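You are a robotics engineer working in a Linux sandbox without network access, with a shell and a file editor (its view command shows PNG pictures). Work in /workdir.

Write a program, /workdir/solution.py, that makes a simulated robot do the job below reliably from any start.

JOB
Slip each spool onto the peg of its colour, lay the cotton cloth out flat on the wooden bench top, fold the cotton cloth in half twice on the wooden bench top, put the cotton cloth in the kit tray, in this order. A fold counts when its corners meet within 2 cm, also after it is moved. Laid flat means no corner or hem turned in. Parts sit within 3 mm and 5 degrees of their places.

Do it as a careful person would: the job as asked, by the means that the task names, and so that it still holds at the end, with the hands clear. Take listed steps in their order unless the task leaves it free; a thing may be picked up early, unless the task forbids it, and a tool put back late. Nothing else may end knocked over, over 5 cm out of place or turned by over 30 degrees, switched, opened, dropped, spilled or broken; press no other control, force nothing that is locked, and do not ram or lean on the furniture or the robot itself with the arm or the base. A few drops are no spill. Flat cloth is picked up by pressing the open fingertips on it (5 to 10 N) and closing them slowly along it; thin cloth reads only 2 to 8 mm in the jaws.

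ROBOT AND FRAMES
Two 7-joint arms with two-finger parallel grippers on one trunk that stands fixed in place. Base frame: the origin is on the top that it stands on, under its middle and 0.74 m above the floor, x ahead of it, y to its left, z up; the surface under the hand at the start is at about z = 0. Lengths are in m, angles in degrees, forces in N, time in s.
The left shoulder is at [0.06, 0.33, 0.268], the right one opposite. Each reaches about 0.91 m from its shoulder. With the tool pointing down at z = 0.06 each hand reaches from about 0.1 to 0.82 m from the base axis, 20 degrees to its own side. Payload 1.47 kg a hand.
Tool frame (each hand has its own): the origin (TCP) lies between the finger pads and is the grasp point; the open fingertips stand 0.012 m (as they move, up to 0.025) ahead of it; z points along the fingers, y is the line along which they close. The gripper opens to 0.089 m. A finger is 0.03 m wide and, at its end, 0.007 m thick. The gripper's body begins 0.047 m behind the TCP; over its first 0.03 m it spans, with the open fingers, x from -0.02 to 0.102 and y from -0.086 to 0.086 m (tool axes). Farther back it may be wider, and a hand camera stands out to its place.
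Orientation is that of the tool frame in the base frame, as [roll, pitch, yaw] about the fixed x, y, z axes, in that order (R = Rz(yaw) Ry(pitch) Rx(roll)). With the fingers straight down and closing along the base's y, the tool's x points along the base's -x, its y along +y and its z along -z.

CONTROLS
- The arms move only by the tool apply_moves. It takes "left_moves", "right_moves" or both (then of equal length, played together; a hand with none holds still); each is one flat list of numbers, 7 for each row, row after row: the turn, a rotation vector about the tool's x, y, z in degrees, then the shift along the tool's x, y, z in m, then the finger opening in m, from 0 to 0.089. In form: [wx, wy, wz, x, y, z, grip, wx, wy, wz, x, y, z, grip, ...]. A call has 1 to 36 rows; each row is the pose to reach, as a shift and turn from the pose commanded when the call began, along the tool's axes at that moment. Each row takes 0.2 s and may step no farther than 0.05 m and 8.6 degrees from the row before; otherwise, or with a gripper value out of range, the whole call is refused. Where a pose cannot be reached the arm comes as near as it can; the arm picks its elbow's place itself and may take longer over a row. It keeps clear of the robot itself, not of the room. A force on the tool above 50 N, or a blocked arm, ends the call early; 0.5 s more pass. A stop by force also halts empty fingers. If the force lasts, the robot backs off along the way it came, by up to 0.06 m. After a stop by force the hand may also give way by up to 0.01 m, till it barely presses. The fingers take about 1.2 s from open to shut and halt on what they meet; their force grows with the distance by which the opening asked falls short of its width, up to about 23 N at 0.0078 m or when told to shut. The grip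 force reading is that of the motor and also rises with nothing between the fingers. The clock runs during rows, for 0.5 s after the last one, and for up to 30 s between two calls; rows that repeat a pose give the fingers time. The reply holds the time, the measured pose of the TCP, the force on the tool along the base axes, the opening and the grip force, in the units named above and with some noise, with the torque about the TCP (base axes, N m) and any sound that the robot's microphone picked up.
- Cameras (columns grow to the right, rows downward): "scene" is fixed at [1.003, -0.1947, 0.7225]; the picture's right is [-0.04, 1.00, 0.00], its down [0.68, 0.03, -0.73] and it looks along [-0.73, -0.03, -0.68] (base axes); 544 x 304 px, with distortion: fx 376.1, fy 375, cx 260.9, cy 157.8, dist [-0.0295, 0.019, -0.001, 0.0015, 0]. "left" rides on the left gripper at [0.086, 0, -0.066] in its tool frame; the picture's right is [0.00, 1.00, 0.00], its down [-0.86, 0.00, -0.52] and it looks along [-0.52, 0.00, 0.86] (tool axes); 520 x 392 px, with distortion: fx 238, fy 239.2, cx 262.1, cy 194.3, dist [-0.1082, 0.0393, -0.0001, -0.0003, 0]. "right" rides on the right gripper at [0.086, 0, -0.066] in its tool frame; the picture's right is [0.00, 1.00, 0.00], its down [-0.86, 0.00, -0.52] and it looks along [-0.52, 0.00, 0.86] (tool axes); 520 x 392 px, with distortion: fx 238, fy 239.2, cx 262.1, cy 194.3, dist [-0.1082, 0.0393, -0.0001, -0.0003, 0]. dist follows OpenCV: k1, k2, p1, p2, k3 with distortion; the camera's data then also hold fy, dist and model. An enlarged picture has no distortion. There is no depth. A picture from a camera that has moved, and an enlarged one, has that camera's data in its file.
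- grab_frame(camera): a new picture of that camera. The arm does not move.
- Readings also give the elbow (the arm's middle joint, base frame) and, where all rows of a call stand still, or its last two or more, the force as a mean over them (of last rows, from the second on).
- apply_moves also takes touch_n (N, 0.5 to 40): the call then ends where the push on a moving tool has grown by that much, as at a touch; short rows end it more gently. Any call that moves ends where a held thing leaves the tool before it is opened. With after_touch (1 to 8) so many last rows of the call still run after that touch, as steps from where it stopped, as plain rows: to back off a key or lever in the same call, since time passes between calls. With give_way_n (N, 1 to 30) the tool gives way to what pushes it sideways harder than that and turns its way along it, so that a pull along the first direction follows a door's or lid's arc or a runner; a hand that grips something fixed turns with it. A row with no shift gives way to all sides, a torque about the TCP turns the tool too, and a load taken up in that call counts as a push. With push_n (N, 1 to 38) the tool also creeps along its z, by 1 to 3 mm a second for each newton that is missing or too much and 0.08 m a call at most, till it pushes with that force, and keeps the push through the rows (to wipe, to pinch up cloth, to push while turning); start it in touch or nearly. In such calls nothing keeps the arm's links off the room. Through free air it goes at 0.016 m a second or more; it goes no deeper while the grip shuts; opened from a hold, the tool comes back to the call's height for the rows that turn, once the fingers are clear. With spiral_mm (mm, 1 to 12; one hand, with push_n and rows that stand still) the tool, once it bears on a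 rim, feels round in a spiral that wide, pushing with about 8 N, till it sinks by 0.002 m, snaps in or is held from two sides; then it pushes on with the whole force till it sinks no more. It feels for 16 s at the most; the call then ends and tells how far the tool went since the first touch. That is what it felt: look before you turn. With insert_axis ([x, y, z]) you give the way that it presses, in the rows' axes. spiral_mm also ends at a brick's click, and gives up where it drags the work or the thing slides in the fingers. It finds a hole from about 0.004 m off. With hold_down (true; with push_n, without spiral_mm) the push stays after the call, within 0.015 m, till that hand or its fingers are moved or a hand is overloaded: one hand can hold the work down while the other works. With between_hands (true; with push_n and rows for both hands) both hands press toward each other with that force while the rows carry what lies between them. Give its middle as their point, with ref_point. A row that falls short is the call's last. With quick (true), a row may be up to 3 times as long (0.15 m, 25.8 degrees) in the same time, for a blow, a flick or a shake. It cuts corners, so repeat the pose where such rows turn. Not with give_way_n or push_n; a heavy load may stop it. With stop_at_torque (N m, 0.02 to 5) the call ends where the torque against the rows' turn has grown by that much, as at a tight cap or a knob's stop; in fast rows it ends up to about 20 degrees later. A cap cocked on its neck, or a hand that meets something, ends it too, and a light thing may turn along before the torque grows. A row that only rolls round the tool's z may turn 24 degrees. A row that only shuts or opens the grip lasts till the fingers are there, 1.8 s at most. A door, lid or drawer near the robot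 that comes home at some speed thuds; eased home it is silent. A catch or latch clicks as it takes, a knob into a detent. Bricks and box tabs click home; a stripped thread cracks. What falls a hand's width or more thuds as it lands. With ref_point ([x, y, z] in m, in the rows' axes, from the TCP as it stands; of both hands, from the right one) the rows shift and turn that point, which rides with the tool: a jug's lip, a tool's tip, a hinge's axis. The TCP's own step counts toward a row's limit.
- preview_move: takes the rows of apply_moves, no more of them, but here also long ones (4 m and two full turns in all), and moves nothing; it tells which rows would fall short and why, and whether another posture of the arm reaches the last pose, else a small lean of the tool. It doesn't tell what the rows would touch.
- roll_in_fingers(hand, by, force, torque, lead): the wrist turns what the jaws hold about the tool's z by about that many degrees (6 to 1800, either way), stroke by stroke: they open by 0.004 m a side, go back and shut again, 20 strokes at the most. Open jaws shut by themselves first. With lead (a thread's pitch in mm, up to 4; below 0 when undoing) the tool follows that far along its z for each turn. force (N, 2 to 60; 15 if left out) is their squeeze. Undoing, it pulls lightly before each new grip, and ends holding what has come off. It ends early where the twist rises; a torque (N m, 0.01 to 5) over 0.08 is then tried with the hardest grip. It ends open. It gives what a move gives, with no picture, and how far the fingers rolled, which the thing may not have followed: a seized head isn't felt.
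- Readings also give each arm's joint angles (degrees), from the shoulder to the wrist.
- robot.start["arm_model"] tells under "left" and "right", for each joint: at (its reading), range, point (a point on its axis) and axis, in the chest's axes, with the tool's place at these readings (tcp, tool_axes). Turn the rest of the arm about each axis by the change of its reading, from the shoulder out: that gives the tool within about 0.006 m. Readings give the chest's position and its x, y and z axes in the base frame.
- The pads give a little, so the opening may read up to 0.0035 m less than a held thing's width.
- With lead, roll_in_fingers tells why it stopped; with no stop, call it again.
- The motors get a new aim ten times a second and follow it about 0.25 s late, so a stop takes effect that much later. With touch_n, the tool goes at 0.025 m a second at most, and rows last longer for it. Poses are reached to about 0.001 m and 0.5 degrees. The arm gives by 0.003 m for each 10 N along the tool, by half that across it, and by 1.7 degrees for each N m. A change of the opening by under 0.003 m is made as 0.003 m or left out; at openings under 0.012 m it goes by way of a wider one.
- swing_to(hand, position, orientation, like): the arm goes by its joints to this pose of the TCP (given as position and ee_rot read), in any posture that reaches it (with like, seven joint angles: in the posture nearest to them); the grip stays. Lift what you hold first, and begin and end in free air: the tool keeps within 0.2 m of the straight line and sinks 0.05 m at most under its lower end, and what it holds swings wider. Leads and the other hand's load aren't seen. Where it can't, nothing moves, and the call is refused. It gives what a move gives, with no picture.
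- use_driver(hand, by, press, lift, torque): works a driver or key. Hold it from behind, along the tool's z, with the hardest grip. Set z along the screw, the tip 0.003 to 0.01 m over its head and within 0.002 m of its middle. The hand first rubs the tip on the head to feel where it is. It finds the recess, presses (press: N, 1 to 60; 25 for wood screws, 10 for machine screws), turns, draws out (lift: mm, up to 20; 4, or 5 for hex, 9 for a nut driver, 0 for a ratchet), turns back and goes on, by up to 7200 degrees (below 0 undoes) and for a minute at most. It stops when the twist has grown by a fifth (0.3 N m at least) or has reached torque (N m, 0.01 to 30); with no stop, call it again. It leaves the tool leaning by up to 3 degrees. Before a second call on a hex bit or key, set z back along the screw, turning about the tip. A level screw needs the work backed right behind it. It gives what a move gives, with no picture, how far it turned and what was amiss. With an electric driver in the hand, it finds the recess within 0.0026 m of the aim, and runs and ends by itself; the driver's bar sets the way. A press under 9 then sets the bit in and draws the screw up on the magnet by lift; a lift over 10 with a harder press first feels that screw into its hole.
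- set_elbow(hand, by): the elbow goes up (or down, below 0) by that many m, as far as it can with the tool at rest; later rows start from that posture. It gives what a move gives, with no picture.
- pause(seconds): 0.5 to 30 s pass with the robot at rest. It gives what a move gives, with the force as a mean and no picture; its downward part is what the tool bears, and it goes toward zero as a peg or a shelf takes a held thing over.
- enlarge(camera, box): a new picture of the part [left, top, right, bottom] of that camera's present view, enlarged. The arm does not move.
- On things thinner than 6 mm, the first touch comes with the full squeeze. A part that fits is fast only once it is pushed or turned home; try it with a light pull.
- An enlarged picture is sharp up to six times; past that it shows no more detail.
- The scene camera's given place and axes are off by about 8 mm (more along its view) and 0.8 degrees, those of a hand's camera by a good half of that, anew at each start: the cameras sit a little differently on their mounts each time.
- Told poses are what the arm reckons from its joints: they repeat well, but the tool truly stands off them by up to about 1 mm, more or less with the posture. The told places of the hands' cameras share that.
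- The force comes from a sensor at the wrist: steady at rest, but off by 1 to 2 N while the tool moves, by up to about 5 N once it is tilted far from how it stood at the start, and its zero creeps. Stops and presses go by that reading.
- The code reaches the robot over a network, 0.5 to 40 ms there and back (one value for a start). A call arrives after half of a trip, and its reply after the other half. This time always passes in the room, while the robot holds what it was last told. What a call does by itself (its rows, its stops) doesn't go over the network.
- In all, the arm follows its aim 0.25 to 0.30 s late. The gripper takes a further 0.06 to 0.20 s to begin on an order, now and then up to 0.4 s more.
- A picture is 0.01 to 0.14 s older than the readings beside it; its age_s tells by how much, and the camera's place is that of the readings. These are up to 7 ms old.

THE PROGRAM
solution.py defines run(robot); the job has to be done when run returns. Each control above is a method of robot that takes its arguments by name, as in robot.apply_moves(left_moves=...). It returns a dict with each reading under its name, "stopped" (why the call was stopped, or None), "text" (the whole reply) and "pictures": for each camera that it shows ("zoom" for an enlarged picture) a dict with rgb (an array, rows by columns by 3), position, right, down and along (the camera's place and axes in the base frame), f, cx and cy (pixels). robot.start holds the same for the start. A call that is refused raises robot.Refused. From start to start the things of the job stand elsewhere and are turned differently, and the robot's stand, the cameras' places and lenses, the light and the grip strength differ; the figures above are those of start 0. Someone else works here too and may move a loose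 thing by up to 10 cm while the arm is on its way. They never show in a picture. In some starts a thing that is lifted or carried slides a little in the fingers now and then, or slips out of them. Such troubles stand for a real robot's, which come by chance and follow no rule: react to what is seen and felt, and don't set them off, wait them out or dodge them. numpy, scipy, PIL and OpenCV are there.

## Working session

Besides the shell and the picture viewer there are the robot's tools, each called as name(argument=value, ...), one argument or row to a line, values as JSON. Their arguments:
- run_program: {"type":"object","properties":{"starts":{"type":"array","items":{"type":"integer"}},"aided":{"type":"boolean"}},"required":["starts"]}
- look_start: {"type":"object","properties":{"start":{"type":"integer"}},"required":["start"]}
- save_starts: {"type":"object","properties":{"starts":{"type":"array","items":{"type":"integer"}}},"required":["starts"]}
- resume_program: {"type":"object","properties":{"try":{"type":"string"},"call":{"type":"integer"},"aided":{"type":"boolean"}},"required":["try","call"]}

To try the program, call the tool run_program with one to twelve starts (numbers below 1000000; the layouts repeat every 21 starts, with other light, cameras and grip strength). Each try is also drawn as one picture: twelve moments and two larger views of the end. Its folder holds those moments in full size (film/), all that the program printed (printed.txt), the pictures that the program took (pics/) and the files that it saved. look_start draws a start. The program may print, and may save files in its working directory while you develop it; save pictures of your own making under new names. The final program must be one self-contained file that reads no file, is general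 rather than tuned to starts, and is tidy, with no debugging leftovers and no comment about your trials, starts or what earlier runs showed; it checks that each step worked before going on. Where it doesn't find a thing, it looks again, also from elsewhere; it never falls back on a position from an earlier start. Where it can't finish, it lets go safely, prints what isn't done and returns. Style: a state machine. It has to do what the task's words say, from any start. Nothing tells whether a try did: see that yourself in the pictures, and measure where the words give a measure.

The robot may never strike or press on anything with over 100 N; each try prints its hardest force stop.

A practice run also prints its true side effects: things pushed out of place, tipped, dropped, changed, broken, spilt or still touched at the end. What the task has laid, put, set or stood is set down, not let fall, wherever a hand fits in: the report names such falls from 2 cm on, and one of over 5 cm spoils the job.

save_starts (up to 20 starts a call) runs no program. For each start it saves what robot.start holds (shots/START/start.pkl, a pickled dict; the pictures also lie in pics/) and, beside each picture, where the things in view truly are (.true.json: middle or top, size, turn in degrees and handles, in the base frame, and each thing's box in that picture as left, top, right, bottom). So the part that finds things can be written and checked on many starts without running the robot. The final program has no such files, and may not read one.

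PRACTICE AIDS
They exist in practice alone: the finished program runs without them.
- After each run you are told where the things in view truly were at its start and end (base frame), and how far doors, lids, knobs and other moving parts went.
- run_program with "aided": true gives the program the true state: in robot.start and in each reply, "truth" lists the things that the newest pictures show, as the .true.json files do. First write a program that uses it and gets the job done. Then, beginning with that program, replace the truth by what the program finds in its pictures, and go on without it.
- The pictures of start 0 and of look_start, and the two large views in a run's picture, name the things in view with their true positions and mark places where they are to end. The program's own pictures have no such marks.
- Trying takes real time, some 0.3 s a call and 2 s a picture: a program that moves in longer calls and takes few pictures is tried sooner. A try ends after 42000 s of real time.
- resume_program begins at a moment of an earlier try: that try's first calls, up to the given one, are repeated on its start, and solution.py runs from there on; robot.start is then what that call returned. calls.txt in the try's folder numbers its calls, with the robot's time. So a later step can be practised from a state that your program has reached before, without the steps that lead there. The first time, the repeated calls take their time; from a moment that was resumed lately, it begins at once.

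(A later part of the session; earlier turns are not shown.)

```bash
cd /workdir; cat src/h_folds.py; cat dev/hooks.py
```

```text
def square_to(lead, heading):
    """Of the two headings square to `lead`, the one nearer to `heading`."""
    return heading + wrap(2 * (lead + 90 - heading)) / 2


class Folding:
    """Folds the cloth by pinching it up along its middle line and drawing the hanging halves onto the bench, crease first.

    For the second fold the hands stand back to back: the left one near the first crease, the right one near the open hems.
    A profile lists the distance still to go, the height and the share of the final lean.
    """
    FIRST = [(0.235, 0.195, 0), (0.145, 0.168, 0), (0.085, 0.125, 0.3), (0.015, 0.048, 1), (0, 0.028, 1)]
    SECOND = [(0.285, 0.195, 0), (0.15, 0.156, 0), (0.1, 0.132, 0.15), (0.045, 0.085, 0.6), (0.015, 0.051, 1), (0, 0.031, 1)]
    FROM_HEMS = dict(left=0.137, right=0.024)
    SPLAY = dict(left=11, right=3)
    BACK_TO_BACK = dict(left=180, right=0)
    ALL_LAYERS = (0.0028, 0.009)

    def __init__(self, rig, place, fingers):
        self.rig, self.place, self.fingers = rig, place, fingers
        self.lead = self.across = self.crest = self.closed_corner = None

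    @staticmethod
    def lay_path(middle, heading, span, yaws, end, lead, profile, lean, splay=None):
        """One stage that lifts the cloth and turns it square to `lead`, and one that lays it down."""
        t, turned = towards(lead), square_to(lead, heading)
        start, top = end - profile[0][0] * t, profile[0][1] + 0.015
        carry = [abreast(middle + (start - middle) * share ** 2, heading + (turned - heading) * share, span, top, yaws,
                         splay=splay, grip=0.0, step=0.028, ease=not splay) for share in np.linspace(0, 1, 2 + int(abs(turned - heading) / 15))]
        lay = [abreast(end - s * t, turned, span, z, yaws, -lean * share * t, splay, step=0.022, ease=not splay and not share, rows=1 if k else 5)
               for k, (s, z, share) in enumerate(profile)]
        return in_turn(*carry), in_turn(*lay)

    def first(self, cloth, corners):
        """Folds the flat cloth across its stripes."""
        rig, fingers = self.rig, self.fingers
        run = cloth.stripes(cloth.centre, 0.12)[0]
        middles = (corners + np.roll(corners, 1, axis=0)) / 2
        right, left = sorted(max((middles[::2], middles[1::2]), key=lambda ends: abs((ends[0] - ends[1]) @ perp(run))), key=lambda end: end[1])
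        across, middle, span = unit(left - right), (left + right) / 2, dist(left, right) - 0.032
        heading = bearing(across)
        stances = fingers.stances({h: fingers.grips(h, middle + SIDE[h] * across * span / 2, heading + 90, 0.045) for h in HANDS})
        for centre, lead, lean, ways in ((*station, lean, ways) for station in self.first_stations(heading) for lean in (20, 10) for ways in stances):
            t, yaws = towards(lead), {h: ways[h]['yaw'] - heading for h in HANDS}
            carry, lay = self.lay_path(middle, heading, span - 0.003, yaws, centre + t * SIZE / 4, lead, self.FIRST, lean)
            off = both(dict(grip=0.02), dict(by=[*(0.035 * t), 0.008], rows=3), dict(z=0.12, lean=(0, 0), ease=True))
            if rig.reach(fingers.hover(ways), fingers.descent(ways), carry, lay, off):
                break
        else:
            raise Trouble('no way to make the first fold')
        self.crest = stripe_crest(cloth.view, middle, across)
        fingers.pinch(ways, {h: -0.004 * SIDE[h] * across for h in HANDS})
        rig.go(carry)
        fingers.check_hold()
        rig.go(lay)
        rig.move(off)
        self.place.cloth_at, self.lead, self.across = centre, t, towards(square_to(lead, heading))

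    def first_stations(self, heading):
        """Places and headings for the halved cloth from which the second fold can be made, even if it lies a little off."""
        def cost(centres, lead):
            t, across = towards(lead), towards(square_to(lead, heading))
            strain = sum(self.place.strain(h, centres + s * t + SIDE[h] * 0.16 * across, 0.27) for h in HANDS for s in (-0.147, 0.089))
            return strain + sum(self.place.strain(h, centres, 0.46, 0.6) for h in HANDS) + 0.002 * abs(lead - 68)

        def workable(centre, lead):
            ways = self.astride(centre - towards(lead) * (SIZE / 4 + 0.01), lead - 4)
            state = self.rig.stance(self.hover(ways))
            return state and any(self.rig.can(*stages, state=state) for _, stages in self.second_plans(ways, state))

        stations = self.place.stations(-0.165, 0.1, 0.185, range(44, 117, 8), cost)
        return (station for station in stations if workable(*station))

    def astride(self, hem, heading):
        """Waypoints for the open fingers on the line that runs from this point of the open hems to the crease."""
        return {h: dict(tip=[*(hem + self.FROM_HEMS[h] * towards(heading)), 0.006], yaw=heading + self.BACK_TO_BACK[h],
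                        lean=-SIDE[h] * self.SPLAY[h] * towards(heading), grip=OPEN) for h in HANDS}

    @staticmethod
    def hover(ways):
        return {h: dict(way, tip=[*(way['tip'][:2] - 0.015 * towards(way['yaw'])), 0.075], lean=way['lean'] + 2 * towards(way['yaw']))
                for h, way in ways.items()}

    def second_stages(self, ways, centre, lead, lean):
        """The stages of the second fold: down, lift, lay, off."""
        left, right = (np.array(ways[h]['tip'][:2]) - 0.0245 * np.radians(ways[h]['lean']) for h in HANDS)
        heading = bearing(left - right)
        across = towards(square_to(lead, heading))
        carry, lay = self.lay_path((left + right) / 2, heading, dist(left, right) - 0.001, self.BACK_TO_BACK,
                                   centre + 0.08 * towards(lead) - 0.009 * across, lead, self.SECOND, lean, self.SPLAY)
        off = {h: [dict(grip=0.028), dict(by=-0.04 * tool_axes(0, *lay[h][-1]['lean'])[:, 2], rows=3),
                   dict(by=[*(0.02 * SIDE[h] * across), 0], z=0.12, lean=-SIDE[h] * self.SPLAY[h] * across)] for h in HANDS}
        return Fingers.descent(ways), carry, lay, off

    def second_plans(self, ways, state):
        """Places, headings and leans with which to lay the packet, each with its stages."""
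        def cost(centres, lead):
            start, end = centres - 0.205 * towards(lead), centres + 0.08 * towards(lead)
            strain = sum(self.place.strain(h, start, 0.42, 0.7) + self.place.strain(h, end, 0.36, 0.68) for h in HANDS)
            return strain + 0.002 * min(abs(lead - 177), abs(lead + 10) + 20) + 0.05 * np.linalg.norm(centres - self.place.tray.bay, axis=1)

        if self.rig.can(Fingers.descent(ways), both(dict(z=0.21)), state=state):
            stations = self.place.stations(-0.2, 0.1, 0.1, [*range(161, 202, 8), -20, -10], cost)
            for lean, (centre, lead) in itertools.product((10, 0), stations[:14]):
                yield (centre, lead, lean), self.second_stages(ways, centre, lead, lean)

    def second(self, corners):
        """Folds the halved cloth along its middle stripe."""
        rig = self.rig
        middles = sorted((corners + np.roll(corners, 1, axis=0)) / 2, key=lambda middle: middle @ self.lead)
        axis = unit(middles[-1] - middles[0])
        across = perp(axis) * np.sign(perp(axis) @ self.across)
        ways = self.astride(middles[0], bearing(axis))
        state = rig.stance(self.hover(ways))
        plan = state and next((plan for plan, stages in self.second_plans(ways, state) if rig.reach(self.hover(ways), *stages)), None)
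        if not plan:
            raise Trouble('no way to make the second fold')
        for hand, way in ways.items():
            spot = way['tip'][:2] + 0.01 * towards(way['yaw'])
            crest = stripe_crest(self.place.eyes.close(hand, spot, 0.05), spot, across)
            way['tip'] = np.add(way['tip'], [*(across * wrap((crest - self.crest) * 360 / STRIPE_PITCH) * STRIPE_PITCH / 360), 0])
        _, carry, lay, off = self.second_stages(ways, *plan)
        self.gather(ways)
        rig.go(carry)
        self.fingers.check_hold()
        rig.go(lay)
        self.place.cloth_at, self.lead = plan[0], towards(plan[1])
        self.closed_corner = unit(self.lead + unit(rig.position('left') - rig.position('right'))[:2])
        rig.move(off)

    def gather(self, ways):
        """Pinches both layers up: a wide stroke starts a wrinkle in the lower one, a narrow one raises it."""
        rig = self.rig

        def at(z, grip):
            return {h: at_height(way, z, grip=grip) for h, way in ways.items()}

        rig.go(in_turn(at(0.024, OPEN), at(0.012, OPEN), at(0.006, OPEN)))
        rig.move(both(dict(rows=6), dict(grip=0.067)), push_n=7)
        rig.move(in_turn(at(0.022, 0.085), at(0.026, 0.04), at(0.026, 0.04), at(0.014, 0.04), at(0.006, 0.04)))
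        rig.move(both(dict(rows=6), dict(grip=0.018)), push_n=7)
        rig.move({h: [dict(z=0.0045 - fingertips(np.r_[rig.pose(h)[:6], 0.0])[2], rows=2), dict(grip=0.0)] for h in HANDS})
        rig.move(both(dict(by=[0, 0, 0.012], grip=0.0, rows=2)))
        if not all(self.ALL_LAYERS[0] <= rig.width(h) <= self.ALL_LAYERS[1] for h in HANDS):
            rig.move(in_turn(at(0.008, 0.0), at(0.006, 0.02)))
            rig.move(both(dict(rows=3), dict(grip=0.07, rows=8)), push_n=7)
            raise Trouble('the fingers did not get both layers')


class Stowing:
    """Takes the folded cloth by its standing crease, near the closed corner, and draws it into the tray."""
    TRAIL, REACH = 0.16, 0.095

    def __init__(self, rig, place, fingers):
        self.rig, self.place, self.fingers = rig, place, fingers

    def trail(self, points, heading):
        """The hand's places along this path with the heading of the cloth that trails it, and the sharpest angle of pull."""
        track, sharpest = [], 0.0
            count = 1 + int(dist(a, b) / 0.03)
            sharpest = max(sharpest, abs(wrap(bearing(b - a) - heading)))
            for k in range(1, count + 1):
                heading += np.degrees(np.sin(np.radians(bearing(b - a) - heading)) * dist(a, b) / count / self.TRAIL)
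                track.append([*(a + (b - a) * k / count), heading])
        return np.array(track), sharpest

    def tracks(self, start, heading):
        """Tracks that leave the cloth in the middle of the large compartment, the best first, each with the height to draw it at."""
        tray, found = self.place.tray, []
        for approach, leg in itertools.product(range(-180, 180, 15), (0.12, 0.2)):
            final = approach
            for _ in range(4):
                goal = tray.bay + self.REACH * towards(final)
                track, sharpest = self.trail([start, goal - leg * towards(approach), goal], heading)
                final = track[-1, 2]
            middles = track[:, :2] - self.REACH * towards(track[:, 2]).T
            pegs = np.linalg.norm(middles[:, None] - list(tray.pegs.values()), axis=2).min()
            askew = abs((final - bearing(tray.along)) % 90 - 45)
            overhang = max(middles[:, 0].max() + 0.1 - self.place.front, 0)
            strain = self.place.strain('left', track[:, :2], 0.22, np.inf).max()
            if sharpest < 100:
                cost = (askew / 20) ** 2 + (sharpest / 60) ** 2 + 0.05 * len(track) + 15 * max(0.13 - pegs, 0) + 20 * (overhang + strain)
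                found.append((cost, track, 0.1 if pegs < 0.1 else 0.072))
        return [option[1:] for option in sorted(found, key=lambda option: option[0])]

    def stow(self, cloth, corners, closed_corner):
        """Returns the direction in which the closed corner then points."""
        rig = self.rig
        k = int(np.argmax(corners @ closed_corner))
        run = cloth.stripes(cloth.centre, 0.06)[0]
        crease, other = sorted((unit(corners[(k + step) % 4] - corners[k]) for step in (1, -1)), key=lambda edge: -abs(edge @ run))
        out = -perp(crease) * np.sign(perp(crease) @ other)
        heading, start = bearing(out - crease), corners[k] + 0.04 * crease - 0.008 * out
        slant = 0.45 * wrap(bearing(out) - heading)
        for (track, z), hand, flip in itertools.product(self.tracks(start, heading)[:14], HANDS, (0, 180)):
            grip = dict(p=[*start, 0.031], yaw=bearing(crease) + flip, lean=-10 * out + 3 * crease, grip=0.04)
            back = -tool_axes(grip['yaw'], *grip['lean'])[:, 2]
            descent = {hand: [dict(grip, by=0.03 * back), dict(grip, step=0.015)]}
            path = [dict(z=0.072, grip=0.0, step=0.02)]
            path += [dict(p=[x, y, z], yaw=grip['yaw'] + now - heading, lean=-22 * towards(now + slant), ease=True) for x, y, now in track]
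            path[-2]['p'][2] = 0.065
            path[-1] = dict(path[-1], tip=[*(track[-1, :2] - 0.01 * towards(track[-1, 2])), 0.012], step=0.015)
            del path[-1]['p']
            off = {hand: [dict(grip=0.03, rows=2), dict(by=[0, 0, 0.03], rows=2), dict(z=0.14, lean=(0, 0), ease=True)]}
            if self.place.alone(hand, dict(grip, by=0.08 * back), descent, {hand: path}, off):
                break
        else:
            raise Trouble('no way to draw the cloth into the tray')
        rig.go(descent)
        rig.move({hand: [dict(rows=1), dict(grip=0.0, z=0.029, rows=4), dict(rows=2)]})
        rig.move({hand: dict(by=[0, 0, 0.015], grip=0.0, rows=2)})
        if rig.width(hand) < 0.003:
            raise Trouble('the fingers did not get hold of the crease')
        rig.go({hand: path})
        rig.move(off)
        self.place.cloth_at = self.place.tray.bay
        return towards(track[-1, 2])


# ---- development hooks (not part of the final program)
import os, pickle, time, traceback
START = int(os.getcwd().split('start')[-1].split('_')[0])
_LOG = open('log.txt', 'w')
def log(*a): print(' '.join(map(str, a)).replace('np.float64', '').replace('np.', ''), file=_LOG, flush=True)
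def print(*a, **k):
    import builtins
    builtins.print(*a, **(k or dict(file=_LOG, flush=True)))
def mm(x): return np.round(np.asarray(x, float) * 1000).astype(int).tolist()
class Dev: t = 0; n = 0; truth = None; t0 = time.time(); tag = ''; job = None; why = None; cloth = None
def tcloth(): return Dev.cloth
def tspread():
    c = np.array(Dev.cloth['own_corners']); d = sorted(dist(a, b) for i, a in enumerate(c) for b in c[:i]); return mm([d[1], d[-1]])
def show(tag=''):
    c = tcloth()
    if c: log('TRUE', tag, 'call', Dev.n, mm(c['own_corners']), 'open', c['lies_open'], 'top', c['top_z'], 'spread', tspread())
_call = Rig.call
def _logged(self, control, **kw):
    r = _call(self, control, **kw)
    Dev.n += 1
    if r.get('truth'):
        Dev.truth = r['truth']; Dev.cloth = next((t for t in Dev.truth if 'cloth' in t['name'] and 'own_corners' in t), Dev.cloth)
    if 'left_position' in r and not r.get('pictures'):
        opt = ' '.join(f'{k}={v}' for k, v in kw.items() if k not in ('left_moves', 'right_moves', 'like', 'position', 'orientation', 'hand', 'insert_axis'))
        Dev.t = r['time_s']
        for h in HANDS:
            if h + '_moves' in kw or kw.get('hand') == h:
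                log(f"  [{Dev.n}] t={r['time_s']} {h[0]}{' swing' * (control == 'swing_to')} p={self.position(h).round(4).tolist()} o={[round(x) for x in self.pose(h)[3:6]]} F={r[h+'_force']} w={self.width(h)} gf={self.squeeze(h)} j={[round(x) for x in self.joints(h)]} {opt} {'STOP '+r['stopped'][:110] if r['stopped'] else ''}")
        if 'spiral_mm' in kw: log('   TEXT', r.get('text', '')[-300:].replace('\n', ' '))
    return r
Rig.call = _logged
_view = Eyes._view
def _view2(self, hand, picture):
    v = _view(self, hand, picture)
    if type(self.rig.robot).__name__ != 'Fake' or os.environ.get('KEEP'):
        pickle.dump(dict(pic=picture, cam=hand, truth=Dev.truth, wood=v.wood, fix=self.fix[hand], r={k: x for k, x in self.rig.now.items() if k not in ('pictures', 'truth', 'text', 'arm_model')}), open(f"k{Dev.n:03d}_{Dev.tag}_{hand}.pkl", 'wb'))
    return v
Eyes._view = _view2
_inv, _gap = Arm.inverse, Rig.gap
def _inv2(self, q, position, rot, **k):
    r = _inv(self, q, position, rot, **k)
    if r is None: Dev.why = ('IK', self.hand, np.round(position, 3).tolist(), np.round(rot[:, 2], 2).tolist(), np.round(q).tolist())
    return r
def _gap2(self, balls):
    v = _gap(self, balls)
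    if v < 0:
        R = Arm.RADII; D = np.linalg.norm(balls['left'][:, None] - balls['right'], axis=2) - R[:, None] - R
        Dev.why = ('gap', round(v, 3), 'arms', round(D.min(), 3), [int(i) for i in np.unravel_index(D.argmin(), D.shape)], 'wall', [round((b[:, 0] - R).min() - Rig.REAR_LIMIT, 3) for b in balls.values()], [b[-1].round(2).tolist() for b in balls.values()])
    return v
Arm.inverse, Rig.gap = _inv2, _gap2
def _state(name):
    f = getattr(Job, name)
    def g(self):
        Dev.job = self; Dev.tag = name + (str(self.folds) if name == 'inspect' else ''); c0 = time.process_time()
        log('STATE', name, 't', Dev.t, 'real', round(time.time() - Dev.t0))
        if name in globals().get('STOP_AT', ()): return None
        try:
            r = f(self)
        except Trouble as e:
            log('TROUBLE', e, [f'{x.name}:{x.lineno}' for x in traceback.extract_tb(e.__traceback__)[1:]], Dev.why); show('trouble'); raise
        except Exception:
            log('CRASH', traceback.format_exc()); raise
        if name == 'survey':
            p = self.place; log('SURVEY', 'front', mm(p.front), 'right', mm(self.rig.right_edge), 'tray', mm(p.tray.centre), 'cloth', mm(p.cloth_at), {h: (mm(x[:3]), np.degrees(x[3:]).round(2).tolist()) for h, x in p.eyes.fix.items()})
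        if name == 'mount_spools': log('SPOOLS', [(mm(t['centre']), t['tilt']) for t in Dev.truth or [] if 'spool' in t['name']], 'filled', self.place.tray.filled, 'pegs', mm(list(self.place.tray.pegs.values())))
        if name == 'inspect':
            c = self.cloth; fr = c.frame()
            log('SEEN', Dev.tag, 'area', round(c.area / SIZE ** 2, 3), 'cut', int(c.cut.sum()), fr and ('corners', mm(fr[0]), 'sides', mm(np.linalg.norm(fr[0] - np.roll(fr[0], 1, 0), axis=1)), 'gaps', mm(fr[1])), '->', r); show(Dev.tag)
        if time.process_time() - c0 > 5: log('  cpu', round(time.process_time() - c0))
        return r
    setattr(Job, name, g)
for _n in Job.LIMITS: _state(_n)
def _trace(cls, name, say):
    f = getattr(cls, name)
    def g(self, *a, **k):
        try: r = f(self, *a, **k)
        except Trouble: log(name.upper(), 'failed', say(self, None, *a, **k)); raise
        log(name.upper(), say(self, r, *a, **k)); return r
    setattr(cls, name, g)
_w = lambda s: [(s.rig.width(h), s.rig.squeeze(h)) for h in HANDS]
_trace(Fingers, 'pinch', lambda s, r, ways, d: ({h: (mm(w['tip'][:2]), round(w['yaw']), np.round(w['lean']).tolist()) for h, w in ways.items()}, _w(s)))
_trace(Spreading, 'lay_by', lambda s, r, a, b: (r, mm(a.place), round(a.clean, 2), mm(b.place), round(b.clean, 2), r and (mm(s.place.cloth_at), round(bearing(s.lead)))))
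_trace(Spreading, 'draw', lambda s, r, c, f, t: (r, mm(c.place), round(c.clean, 2), mm(t)))
_trace(Spreading, 'smooth', lambda s, r, c: r)
_trace(Folding, 'first', lambda s, r, *a: (mm(s.place.cloth_at), s.lead is not None and round(bearing(s.lead)), s.crest and round(s.crest * 1000, 1)))
_trace(Folding, 'gather', lambda s, r, ways: ({h: np.round(np.array(w['tip'][:2]) * 1000, 1).tolist() for h, w in ways.items()}, _w(s)))
_trace(Folding, 'second', lambda s, r, *a: (mm(s.place.cloth_at), s.lead is not None and round(bearing(s.lead)), s.closed_corner is not None and round(bearing(s.closed_corner))))
_trace(Stowing, 'stow', lambda s, r, *a: (r is not None and round(bearing(r)), mm(s.place.tray.bay), round(bearing(s.place.tray.along))))
_trace(Spools, 'slip_on', lambda s, r, peg, tilt: (r, np.round(peg * 1000, 1).tolist(), tilt, round(s.height(), 4)))
```

```bash
cd /workdir; cat src/d_outline.py; cat src/c_kit.py; cat dev/dryall.sh dev/dry.py
```

```text
# ---------------------------------------------------------------- finding the cloth

BLUE = (-0.35, 0.62)
SIZE = 0.355
STRIPE_PITCH = 0.0236

Corner = collections.namedtuple('Corner', 'place index inward onward clean')
Corner.__doc__ = """A point of the outline, with the directions of the outline before and after it, both leading away from it."""


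def fit_line(points):
    """A point and a direction; strays count little."""
    line = cv2.fitLine((points * 1000).astype(np.float32), cv2.DIST_FAIR, 1.0, 0.01, 0.01).ravel().astype(float)
    return line[2:] / 1000, line[:2] * np.sign(line[:2] @ (points[-1] - points[0]) + 1e-12)


def crossing(first, second):
    (a, u), (b, v) = first, second
    return a + u * ((b - a) @ perp(v)) / (u @ perp(v))


def cloth_mask(chart, view):
    """Where blue cloth and its white stripes are, and where the picture shows nothing of the bench."""
    rgb, inside = view.sample(chart.points, 0.003)
    rgb = blur(rgb, 0.6)
    red, blue = np.moveaxis(tint(rgb), -1, 0)
    dyed = cv2.morphologyEx(((blue - red > 0.68) & (red < -0.15) & (blue > 0.35)).astype(np.uint8), cv2.MORPH_OPEN, disc(1))
    black = cv2.morphologyEx(((rgb[..., 2] < 0.45) & (dyed == 0)).astype(np.uint8), cv2.MORPH_OPEN, disc(0.004 / chart.step))
    near = cv2.dilate(dyed, disc(0.014 / chart.step)) > 0
    mask = near & (blue - red > 0.3) & (red < -0.08) & (blue > 0.1) & (black == 0)
    return rgb, cv2.morphologyEx(mask.astype(np.uint8), cv2.MORPH_OPEN, disc(1)), ~inside | (black > 0)


class Cloth:
    """The cloth as seen from above: its outline (anticlockwise, a point each millimetre) and the run of its stripes."""

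    def __init__(self, view, centre, half):
        self.view, self.chart = view, Chart(centre, half, max(0.001, half / 350))
        rgb, mask, hidden = cloth_mask(self.chart, view)
        contours = cv2.findContours(mask, cv2.RETR_EXTERNAL, cv2.CHAIN_APPROX_NONE)[0]
        contour = max(contours, key=cv2.contourArea, default=np.zeros((1, 1, 2), np.int32))
        self.area = cv2.contourArea(contour) * self.chart.step ** 2
        if self.area < 0.001:
            raise Trouble('the cloth is not in view')
        self.mask = cv2.drawContours(np.zeros_like(mask), [contour], -1, 1, -1)
        self.centre = self.chart.points[self.mask > 0].mean(0)
        line = ndimage.gaussian_filter1d(self.chart.place(contour[::-1, 0]), 1.2, axis=0, mode='wrap')
        run = np.r_[0, np.cumsum(np.linalg.norm(np.diff(line, axis=0), axis=1))]
        self.outline = np.array([np.interp(np.arange(0, run[-1], 0.001), run, axis) for axis in line.T]).T
        hidden = cv2.dilate(np.pad(hidden[1:-1, 1:-1], 1, constant_values=True).astype(np.uint8), disc(4))
        self.cut = self.chart.read(hidden, self.outline) > 0
        self.white = blur(np.log(rgb[..., 0] / rgb[..., 2]), 0.8)
        down, right = np.gradient(self.white)
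        core = cv2.erode(self.mask, disc(0.0055 / self.chart.step))
        self.flow = np.array([down ** 2 - right ** 2, -2 * down * right, down ** 2 + right ** 2]) * core

    def along(self, first, last):
        return self.outline[np.arange(first, last, np.sign(last - first)) % len(self.outline)]

    def stripes(self, centre, radius):
        """The direction of the stripes near this place, and how well they agree on it (0 to 1)."""
        near = cv2.circle(np.zeros_like(self.mask), np.round(self.chart.pixel(centre)).astype(int), int(radius / self.chart.step), 1, -1)
        flow = self.flow[:, near > 0].sum(1)
        return towards(bearing(flow) / 2), np.hypot(*flow[:2]) / (flow[2] + 1e-9)

    def corners(self):
        """The points where the outline turns. A clean one is square, with straight edges and stripes along one of them."""
        before, after = (np.roll(self.outline, k, axis=0) - self.outline for k in (20, -20))
        angle = np.degrees(np.arctan2(after[:, 0] * before[:, 1] - after[:, 1] * before[:, 0], np.sum(after * before, axis=1))) % 360
        found = []
        for i in np.flatnonzero((angle < 140) & (angle == ndimage.minimum_filter1d(angle, 31, mode='wrap'))):
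            if self.cut[np.arange(i - 25, i + 25) % len(self.cut)].any():
                continue
            arms = [self.along(i + 5 * way, i + 42 * way) for way in (-1, 1)]
            lines = [fit_line(arm) for arm in arms]
            (_, inward), (_, onward) = lines
            crooked = max(np.std((arm - point) @ perp(way)) for arm, (point, way) in zip(arms, lines))
            run, even = self.stripes(self.outline[i] + 0.022 * (inward + onward), 0.02)
            askew = min(abs(run @ inward), abs(run @ onward))
            clean = even * np.exp(-(inward @ onward / 0.35) ** 2 - (crooked / 0.002) ** 2 - (askew / 0.35) ** 2)
            place = crossing(*lines) if clean > 0.4 else self.outline[i]
            found.append(Corner(place, i, inward, onward, float(clean)))
        return found

    def hems(self):
        """Pairs of corners that may end one hem across the stripes, the likeliest first, as (worth, first, second)."""
        count = len(self.outline)
        tangent = np.roll(self.outline, -5, axis=0) - np.roll(self.outline, 5, axis=0)
        doubled = 2 * np.arctan2(tangent[:, 1], tangent[:, 0])
        flow = [self.chart.read(blur(part, 0.005 / self.chart.step), self.outline) for part in self.flow]
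        square = -(flow[0] * np.cos(doubled) + flow[1] * np.sin(doubled)) / (flow[2] + 1e-9)
        found = []
        for a, b in itertools.permutations(self.corners(), 2):
            arc = np.arange(a.index, a.index + (b.index - a.index) % count) % count
            if dist(a.place, b.place) < 0.11:
                continue
            worth = np.sum(square[arc] + 0.2) / 355 - max(len(arc) - 380, 0) / 100
            for corner, hem in ((a, a.onward), (b, b.inward)):
                run = self.stripes(corner.place + 0.022 * (corner.inward + corner.onward), 0.02)[0]
                worth += corner.clean * (0.5 if abs(run @ hem) < 0.7 else 0.15)
            found.append((worth, a, b))
        return sorted(found, key=lambda pair: -pair[0])

    def frame(self):
        """The four straight edges nearest to the outline: their crossings (anticlockwise), and how far the outline falls short of each."""
        box = cv2.boxPoints(cv2.minAreaRect((self.outline * 1000).astype(np.float32))) / 1000
        nearest = sorted(np.linalg.norm(self.outline - corner, axis=1).argmin() for corner in box)
        lines = []
        for first, last in zip(nearest, nearest[1:] + [nearest[0] + len(self.outline)]):
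            if last - first < 40:
                return None
            lines.append(fit_line(self.along(first + 10, last - 10)))
        if any(abs(lines[k - 1][1] @ lines[k][1]) > 0.5 for k in range(4)):
            return None
        corners = np.array([crossing(lines[k - 1], lines[k]) for k in range(4)])
        return corners, np.array([np.linalg.norm(self.outline - corner, axis=1).min() for corner in corners])

    def rectangle(self, short, long, gap):
        """The corners (anticlockwise), if the cloth fills a rectangle whose shorter and longer sides lie in these ranges."""
        frame = self.frame()
        if frame is None or self.cut.any():
            return None
        corners, gaps = frame
        sides = np.sort(np.linalg.norm(corners - np.roll(corners, 1, axis=0), axis=1))
        fits = short[0] <= sides[0] and sides[1] <= short[1] and long[0] <= sides[2] and sides[3] <= long[1]
        filled = self.area / cv2.contourArea(corners.astype(np.float32))
        return corners if fits and gaps.max() <= gap and filled > 0.95 else None


def stripe_crest(view, place, across):
    """How far the middle of the nearest white stripe lies from this place, in the direction `across`."""
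    chart = Chart(place, [0.04, 0.013], 0.001, bearing(across))
    rgb = view.sample(chart.points, 0.005)[0]
    white = np.log(rgb[..., 0] / rgb[..., 2]).mean(0)
    weight = np.hanning(len(white))
    offsets = (np.arange(len(white)) - chart.middle[0]) * chart.step
    wave = np.sum(weight * (white - np.average(white, weights=weight)) * np.exp(2j * np.pi * offsets / STRIPE_PITCH))
    return np.angle(wave) * STRIPE_PITCH / (2 * np.pi)


# ---------------------------------------------------------------- finding the tray and the spools

COLOURS = {'purple': (0.11, 0.72), 'green': (-0.62, -0.12), 'yellow': (0.01, -0.61), 'red': (0.62, 0.08)}
CREAM = (-0.1, 0.02)
TRAY_FLOOR, SPOOL_TOP = 0.006, 0.048
PEG_PITCH = 0.06


def fit_circle(chart, inner, centre, radius, slack):
    """The middle of a circle of about this radius within which `inner` is high."""
    rays = np.array([towards(a) for a in range(0, 360, 6)])
    for reach in (slack, slack / 2):
        radii = radius + np.linspace(-reach, reach, 41)
        fall = -np.gradient(chart.read(inner, centre + rays[:, None] * radii[:, None]), axis=1)
        edge, terms = radii[fall.argmax(1)], np.c_[rays, np.ones(len(rays))]
        weight = sharp = np.clip(fall.max(1), 1e-6, np.median(fall.max(1)) + 1e-6)
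        for _ in range(8):
            fit = np.linalg.lstsq(terms * weight[:, None], edge * weight, rcond=None)[0]
            weight = sharp / np.hypot(1, (terms @ fit - edge) / 0.0003)
        centre, radius = centre + fit[:2], fit[2]
    return centre


def find_spools(view, centre, half, z=SPOOL_TOP):
    """Upright spools with their top at this height: an even cream ring round a dark hole."""
    chart = Chart(centre, half, float(np.clip(half / 200, 0.0004, 0.0012)))
    rgb, inside = view.sample(chart.points, z)
    light = np.log(blur(rgb, 0.7).min(-1))
    ring = chart.ring_mean(light, 0.0075, 0.0135)
    rough = np.sqrt(np.maximum(chart.ring_mean(light ** 2, 0.0075, 0.0135) - ring ** 2, 0))
    cream = (off_tint(chart.ring_mean(rgb, 0.0075, 0.0135), CREAM) < 0.15) & (chart.ring_mean(inside, 0, 0.0135) > 0.99)
    score = np.minimum(ring - chart.ring_mean(light, 0, 0.004), 0.9) - 3 * rough
    return [fit_circle(chart, -blur(np.exp(light), 1), point, 0.005, 0.0025) for point in chart.peaks(score * cream, 0.15, 0.02)]


def find_discs(view, centre, half):
    """The coloured discs at the feet of empty pegs, as (place, colour)."""
    chart = Chart(centre, half, float(np.clip(half / 150, 0.0005, 0.0015)))
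    rgb = blur(view.sample(chart.points, TRAY_FLOOR + 0.001)[0], 1)
    found = []
    for colour, wanted in COLOURS.items():
        match = off_tint(rgb, wanted) < 0.3
        score = chart.ring_mean(match, 0, 0.018) - chart.ring_mean(match, 0.024, 0.03)
        for point in chart.peaks(score, 0.72, 0.03):
            found.append((fit_circle(chart, tint(rgb) @ unit(wanted), point, 0.021, 0.004), colour))
    return found


def twine_colour(view, spot):
    """The colour on the side of an upright spool that faces the camera, or None."""
    facing = bearing(view.position[:2] - spot)
    around = np.array([[spot + 0.014 * towards(facing + a) for a in range(-50, 51, 5)]] * 12)
    rgb = view.sample(around, np.linspace(TRAY_FLOOR + 0.006, SPOOL_TOP - 0.01, 12)[:, None])[0]
    shares = {colour: np.mean(off_tint(rgb, wanted) < 0.33) for colour, wanted in COLOURS.items()}
    colour = max(shares, key=shares.get)
    return colour if shares[colour] > 0.3 else None


class Tray:
    """The kit tray, placed by its row of pegs. `across` points from the pegs to the large compartment."""

    def __init__(self, pegs, colours, across):
        self.pegs, self.colours = dict(zip(colours, pegs)), colours
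        self.along = unit(pegs[-1] - pegs[0])
        self.across = perp(self.along) * np.sign(perp(self.along) @ across)
        self.row = np.mean(pegs, axis=0)
        self.centre = self.row + 0.1275 * self.across
        self.bay = self.row + 0.159 * self.across
        self.filled, self.loose = [], []

    def distance(self, points):
        """How far these points are outside the tray."""
        local = np.abs((np.asarray(points) - self.centre) @ np.array([self.along, self.across]).T)
        return np.linalg.norm(np.maximum(local - [0.131, 0.161], 0), axis=-1)


def find_tray(view, centre, half, before=None):
    """The tray with its filled pegs and loose spools, or None. `before` tells the colours of pegs that are covered."""
    spools = find_spools(view, centre, half)
    marks = [(point, colour) for point, colour in find_discs(view, centre, half) if all(dist(point, s) > 0.012 for s in spools)]
    marks += [(point, None) for point in spools if before]
    best, most = None, 2.5
    for ((a, _), (b, _)), (i, j) in itertools.product(itertools.permutations(marks, 2), itertools.combinations(range(4), 2)):
        if abs(dist(a, b) - (j - i) * PEG_PITCH) > 0.01:
            continue
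        slots = a + np.outer(np.arange(4) - i, (b - a) / (j - i))
        hits = {k: mark for k, slot in enumerate(slots) for mark in marks if dist(mark[0], slot) < 0.007}
        colours = before.colours if before else [colour for _, colour in hits.values()]
        if len(set(colours)) < 4 or any(colour not in (None, colours[k]) for k, (_, colour) in hits.items()):
            continue
        step, first = np.polyfit(list(hits), [point for point, _ in hits.values()], 1)
        pegs = first + np.outer(np.arange(4) - 1.5, unit(step) * PEG_PITCH) + 1.5 * step
        loose = [s for s in spools if np.linalg.norm(pegs - s, axis=1).min() > 0.007]
        if before:
            side = perp(step) * np.sign(perp(before.along) @ before.across)
            worth = len(hits) - dist(pegs, list(before.pegs.values()))
        else:
            side, worth = sum((s - first for s in loose), np.zeros(2)), len(hits) * bool(loose)
        if worth > most:
            best, most = Tray(pegs, colours, side), worth
            best.filled, best.loose = [colours[k] for k, (_, colour) in hits.items() if colour is None], loose
    return best
#!/bin/bash
cd /workdir; echo ${@:-$(seq 0 20)} | tr ' ' '\n' | xargs -P 2 -I{} sh -c 'python3 dev/dry.py {} 2>&1 | tail -3' | sort -n
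import os; os.environ['OMP_NUM_THREADS']=os.environ['OPENBLAS_NUM_THREADS']='1'
import sys,time; sys.path.insert(0,'/workdir/dev')
from fake import *
cv2.setNumThreads(1)
n=int(sys.argv[1]); ns=load(n,'/workdir/dev/try.py'); f=Fake(n,ns); t=time.time(); ns['run'](f); L=open('log.txt').read().splitlines()
short={'survey':'V','mount_spools':'M','inspect':'.','spread':'S','smooth':'s','fold_once':'1','fold_twice':'2','stow':'T','finish':'F'}
print(n,''.join(short[l.split()[1]] if l.startswith('STATE') else '!' if l.startswith('TROUBLE') else 'd' if l.startswith('DRAW (True') else '' for l in L),'sim',f.r['time_s'],'cpu',round(time.time()-t),L[-1],*[l[:330] for l in L if l.startswith('TROUBLE')][:1])
```

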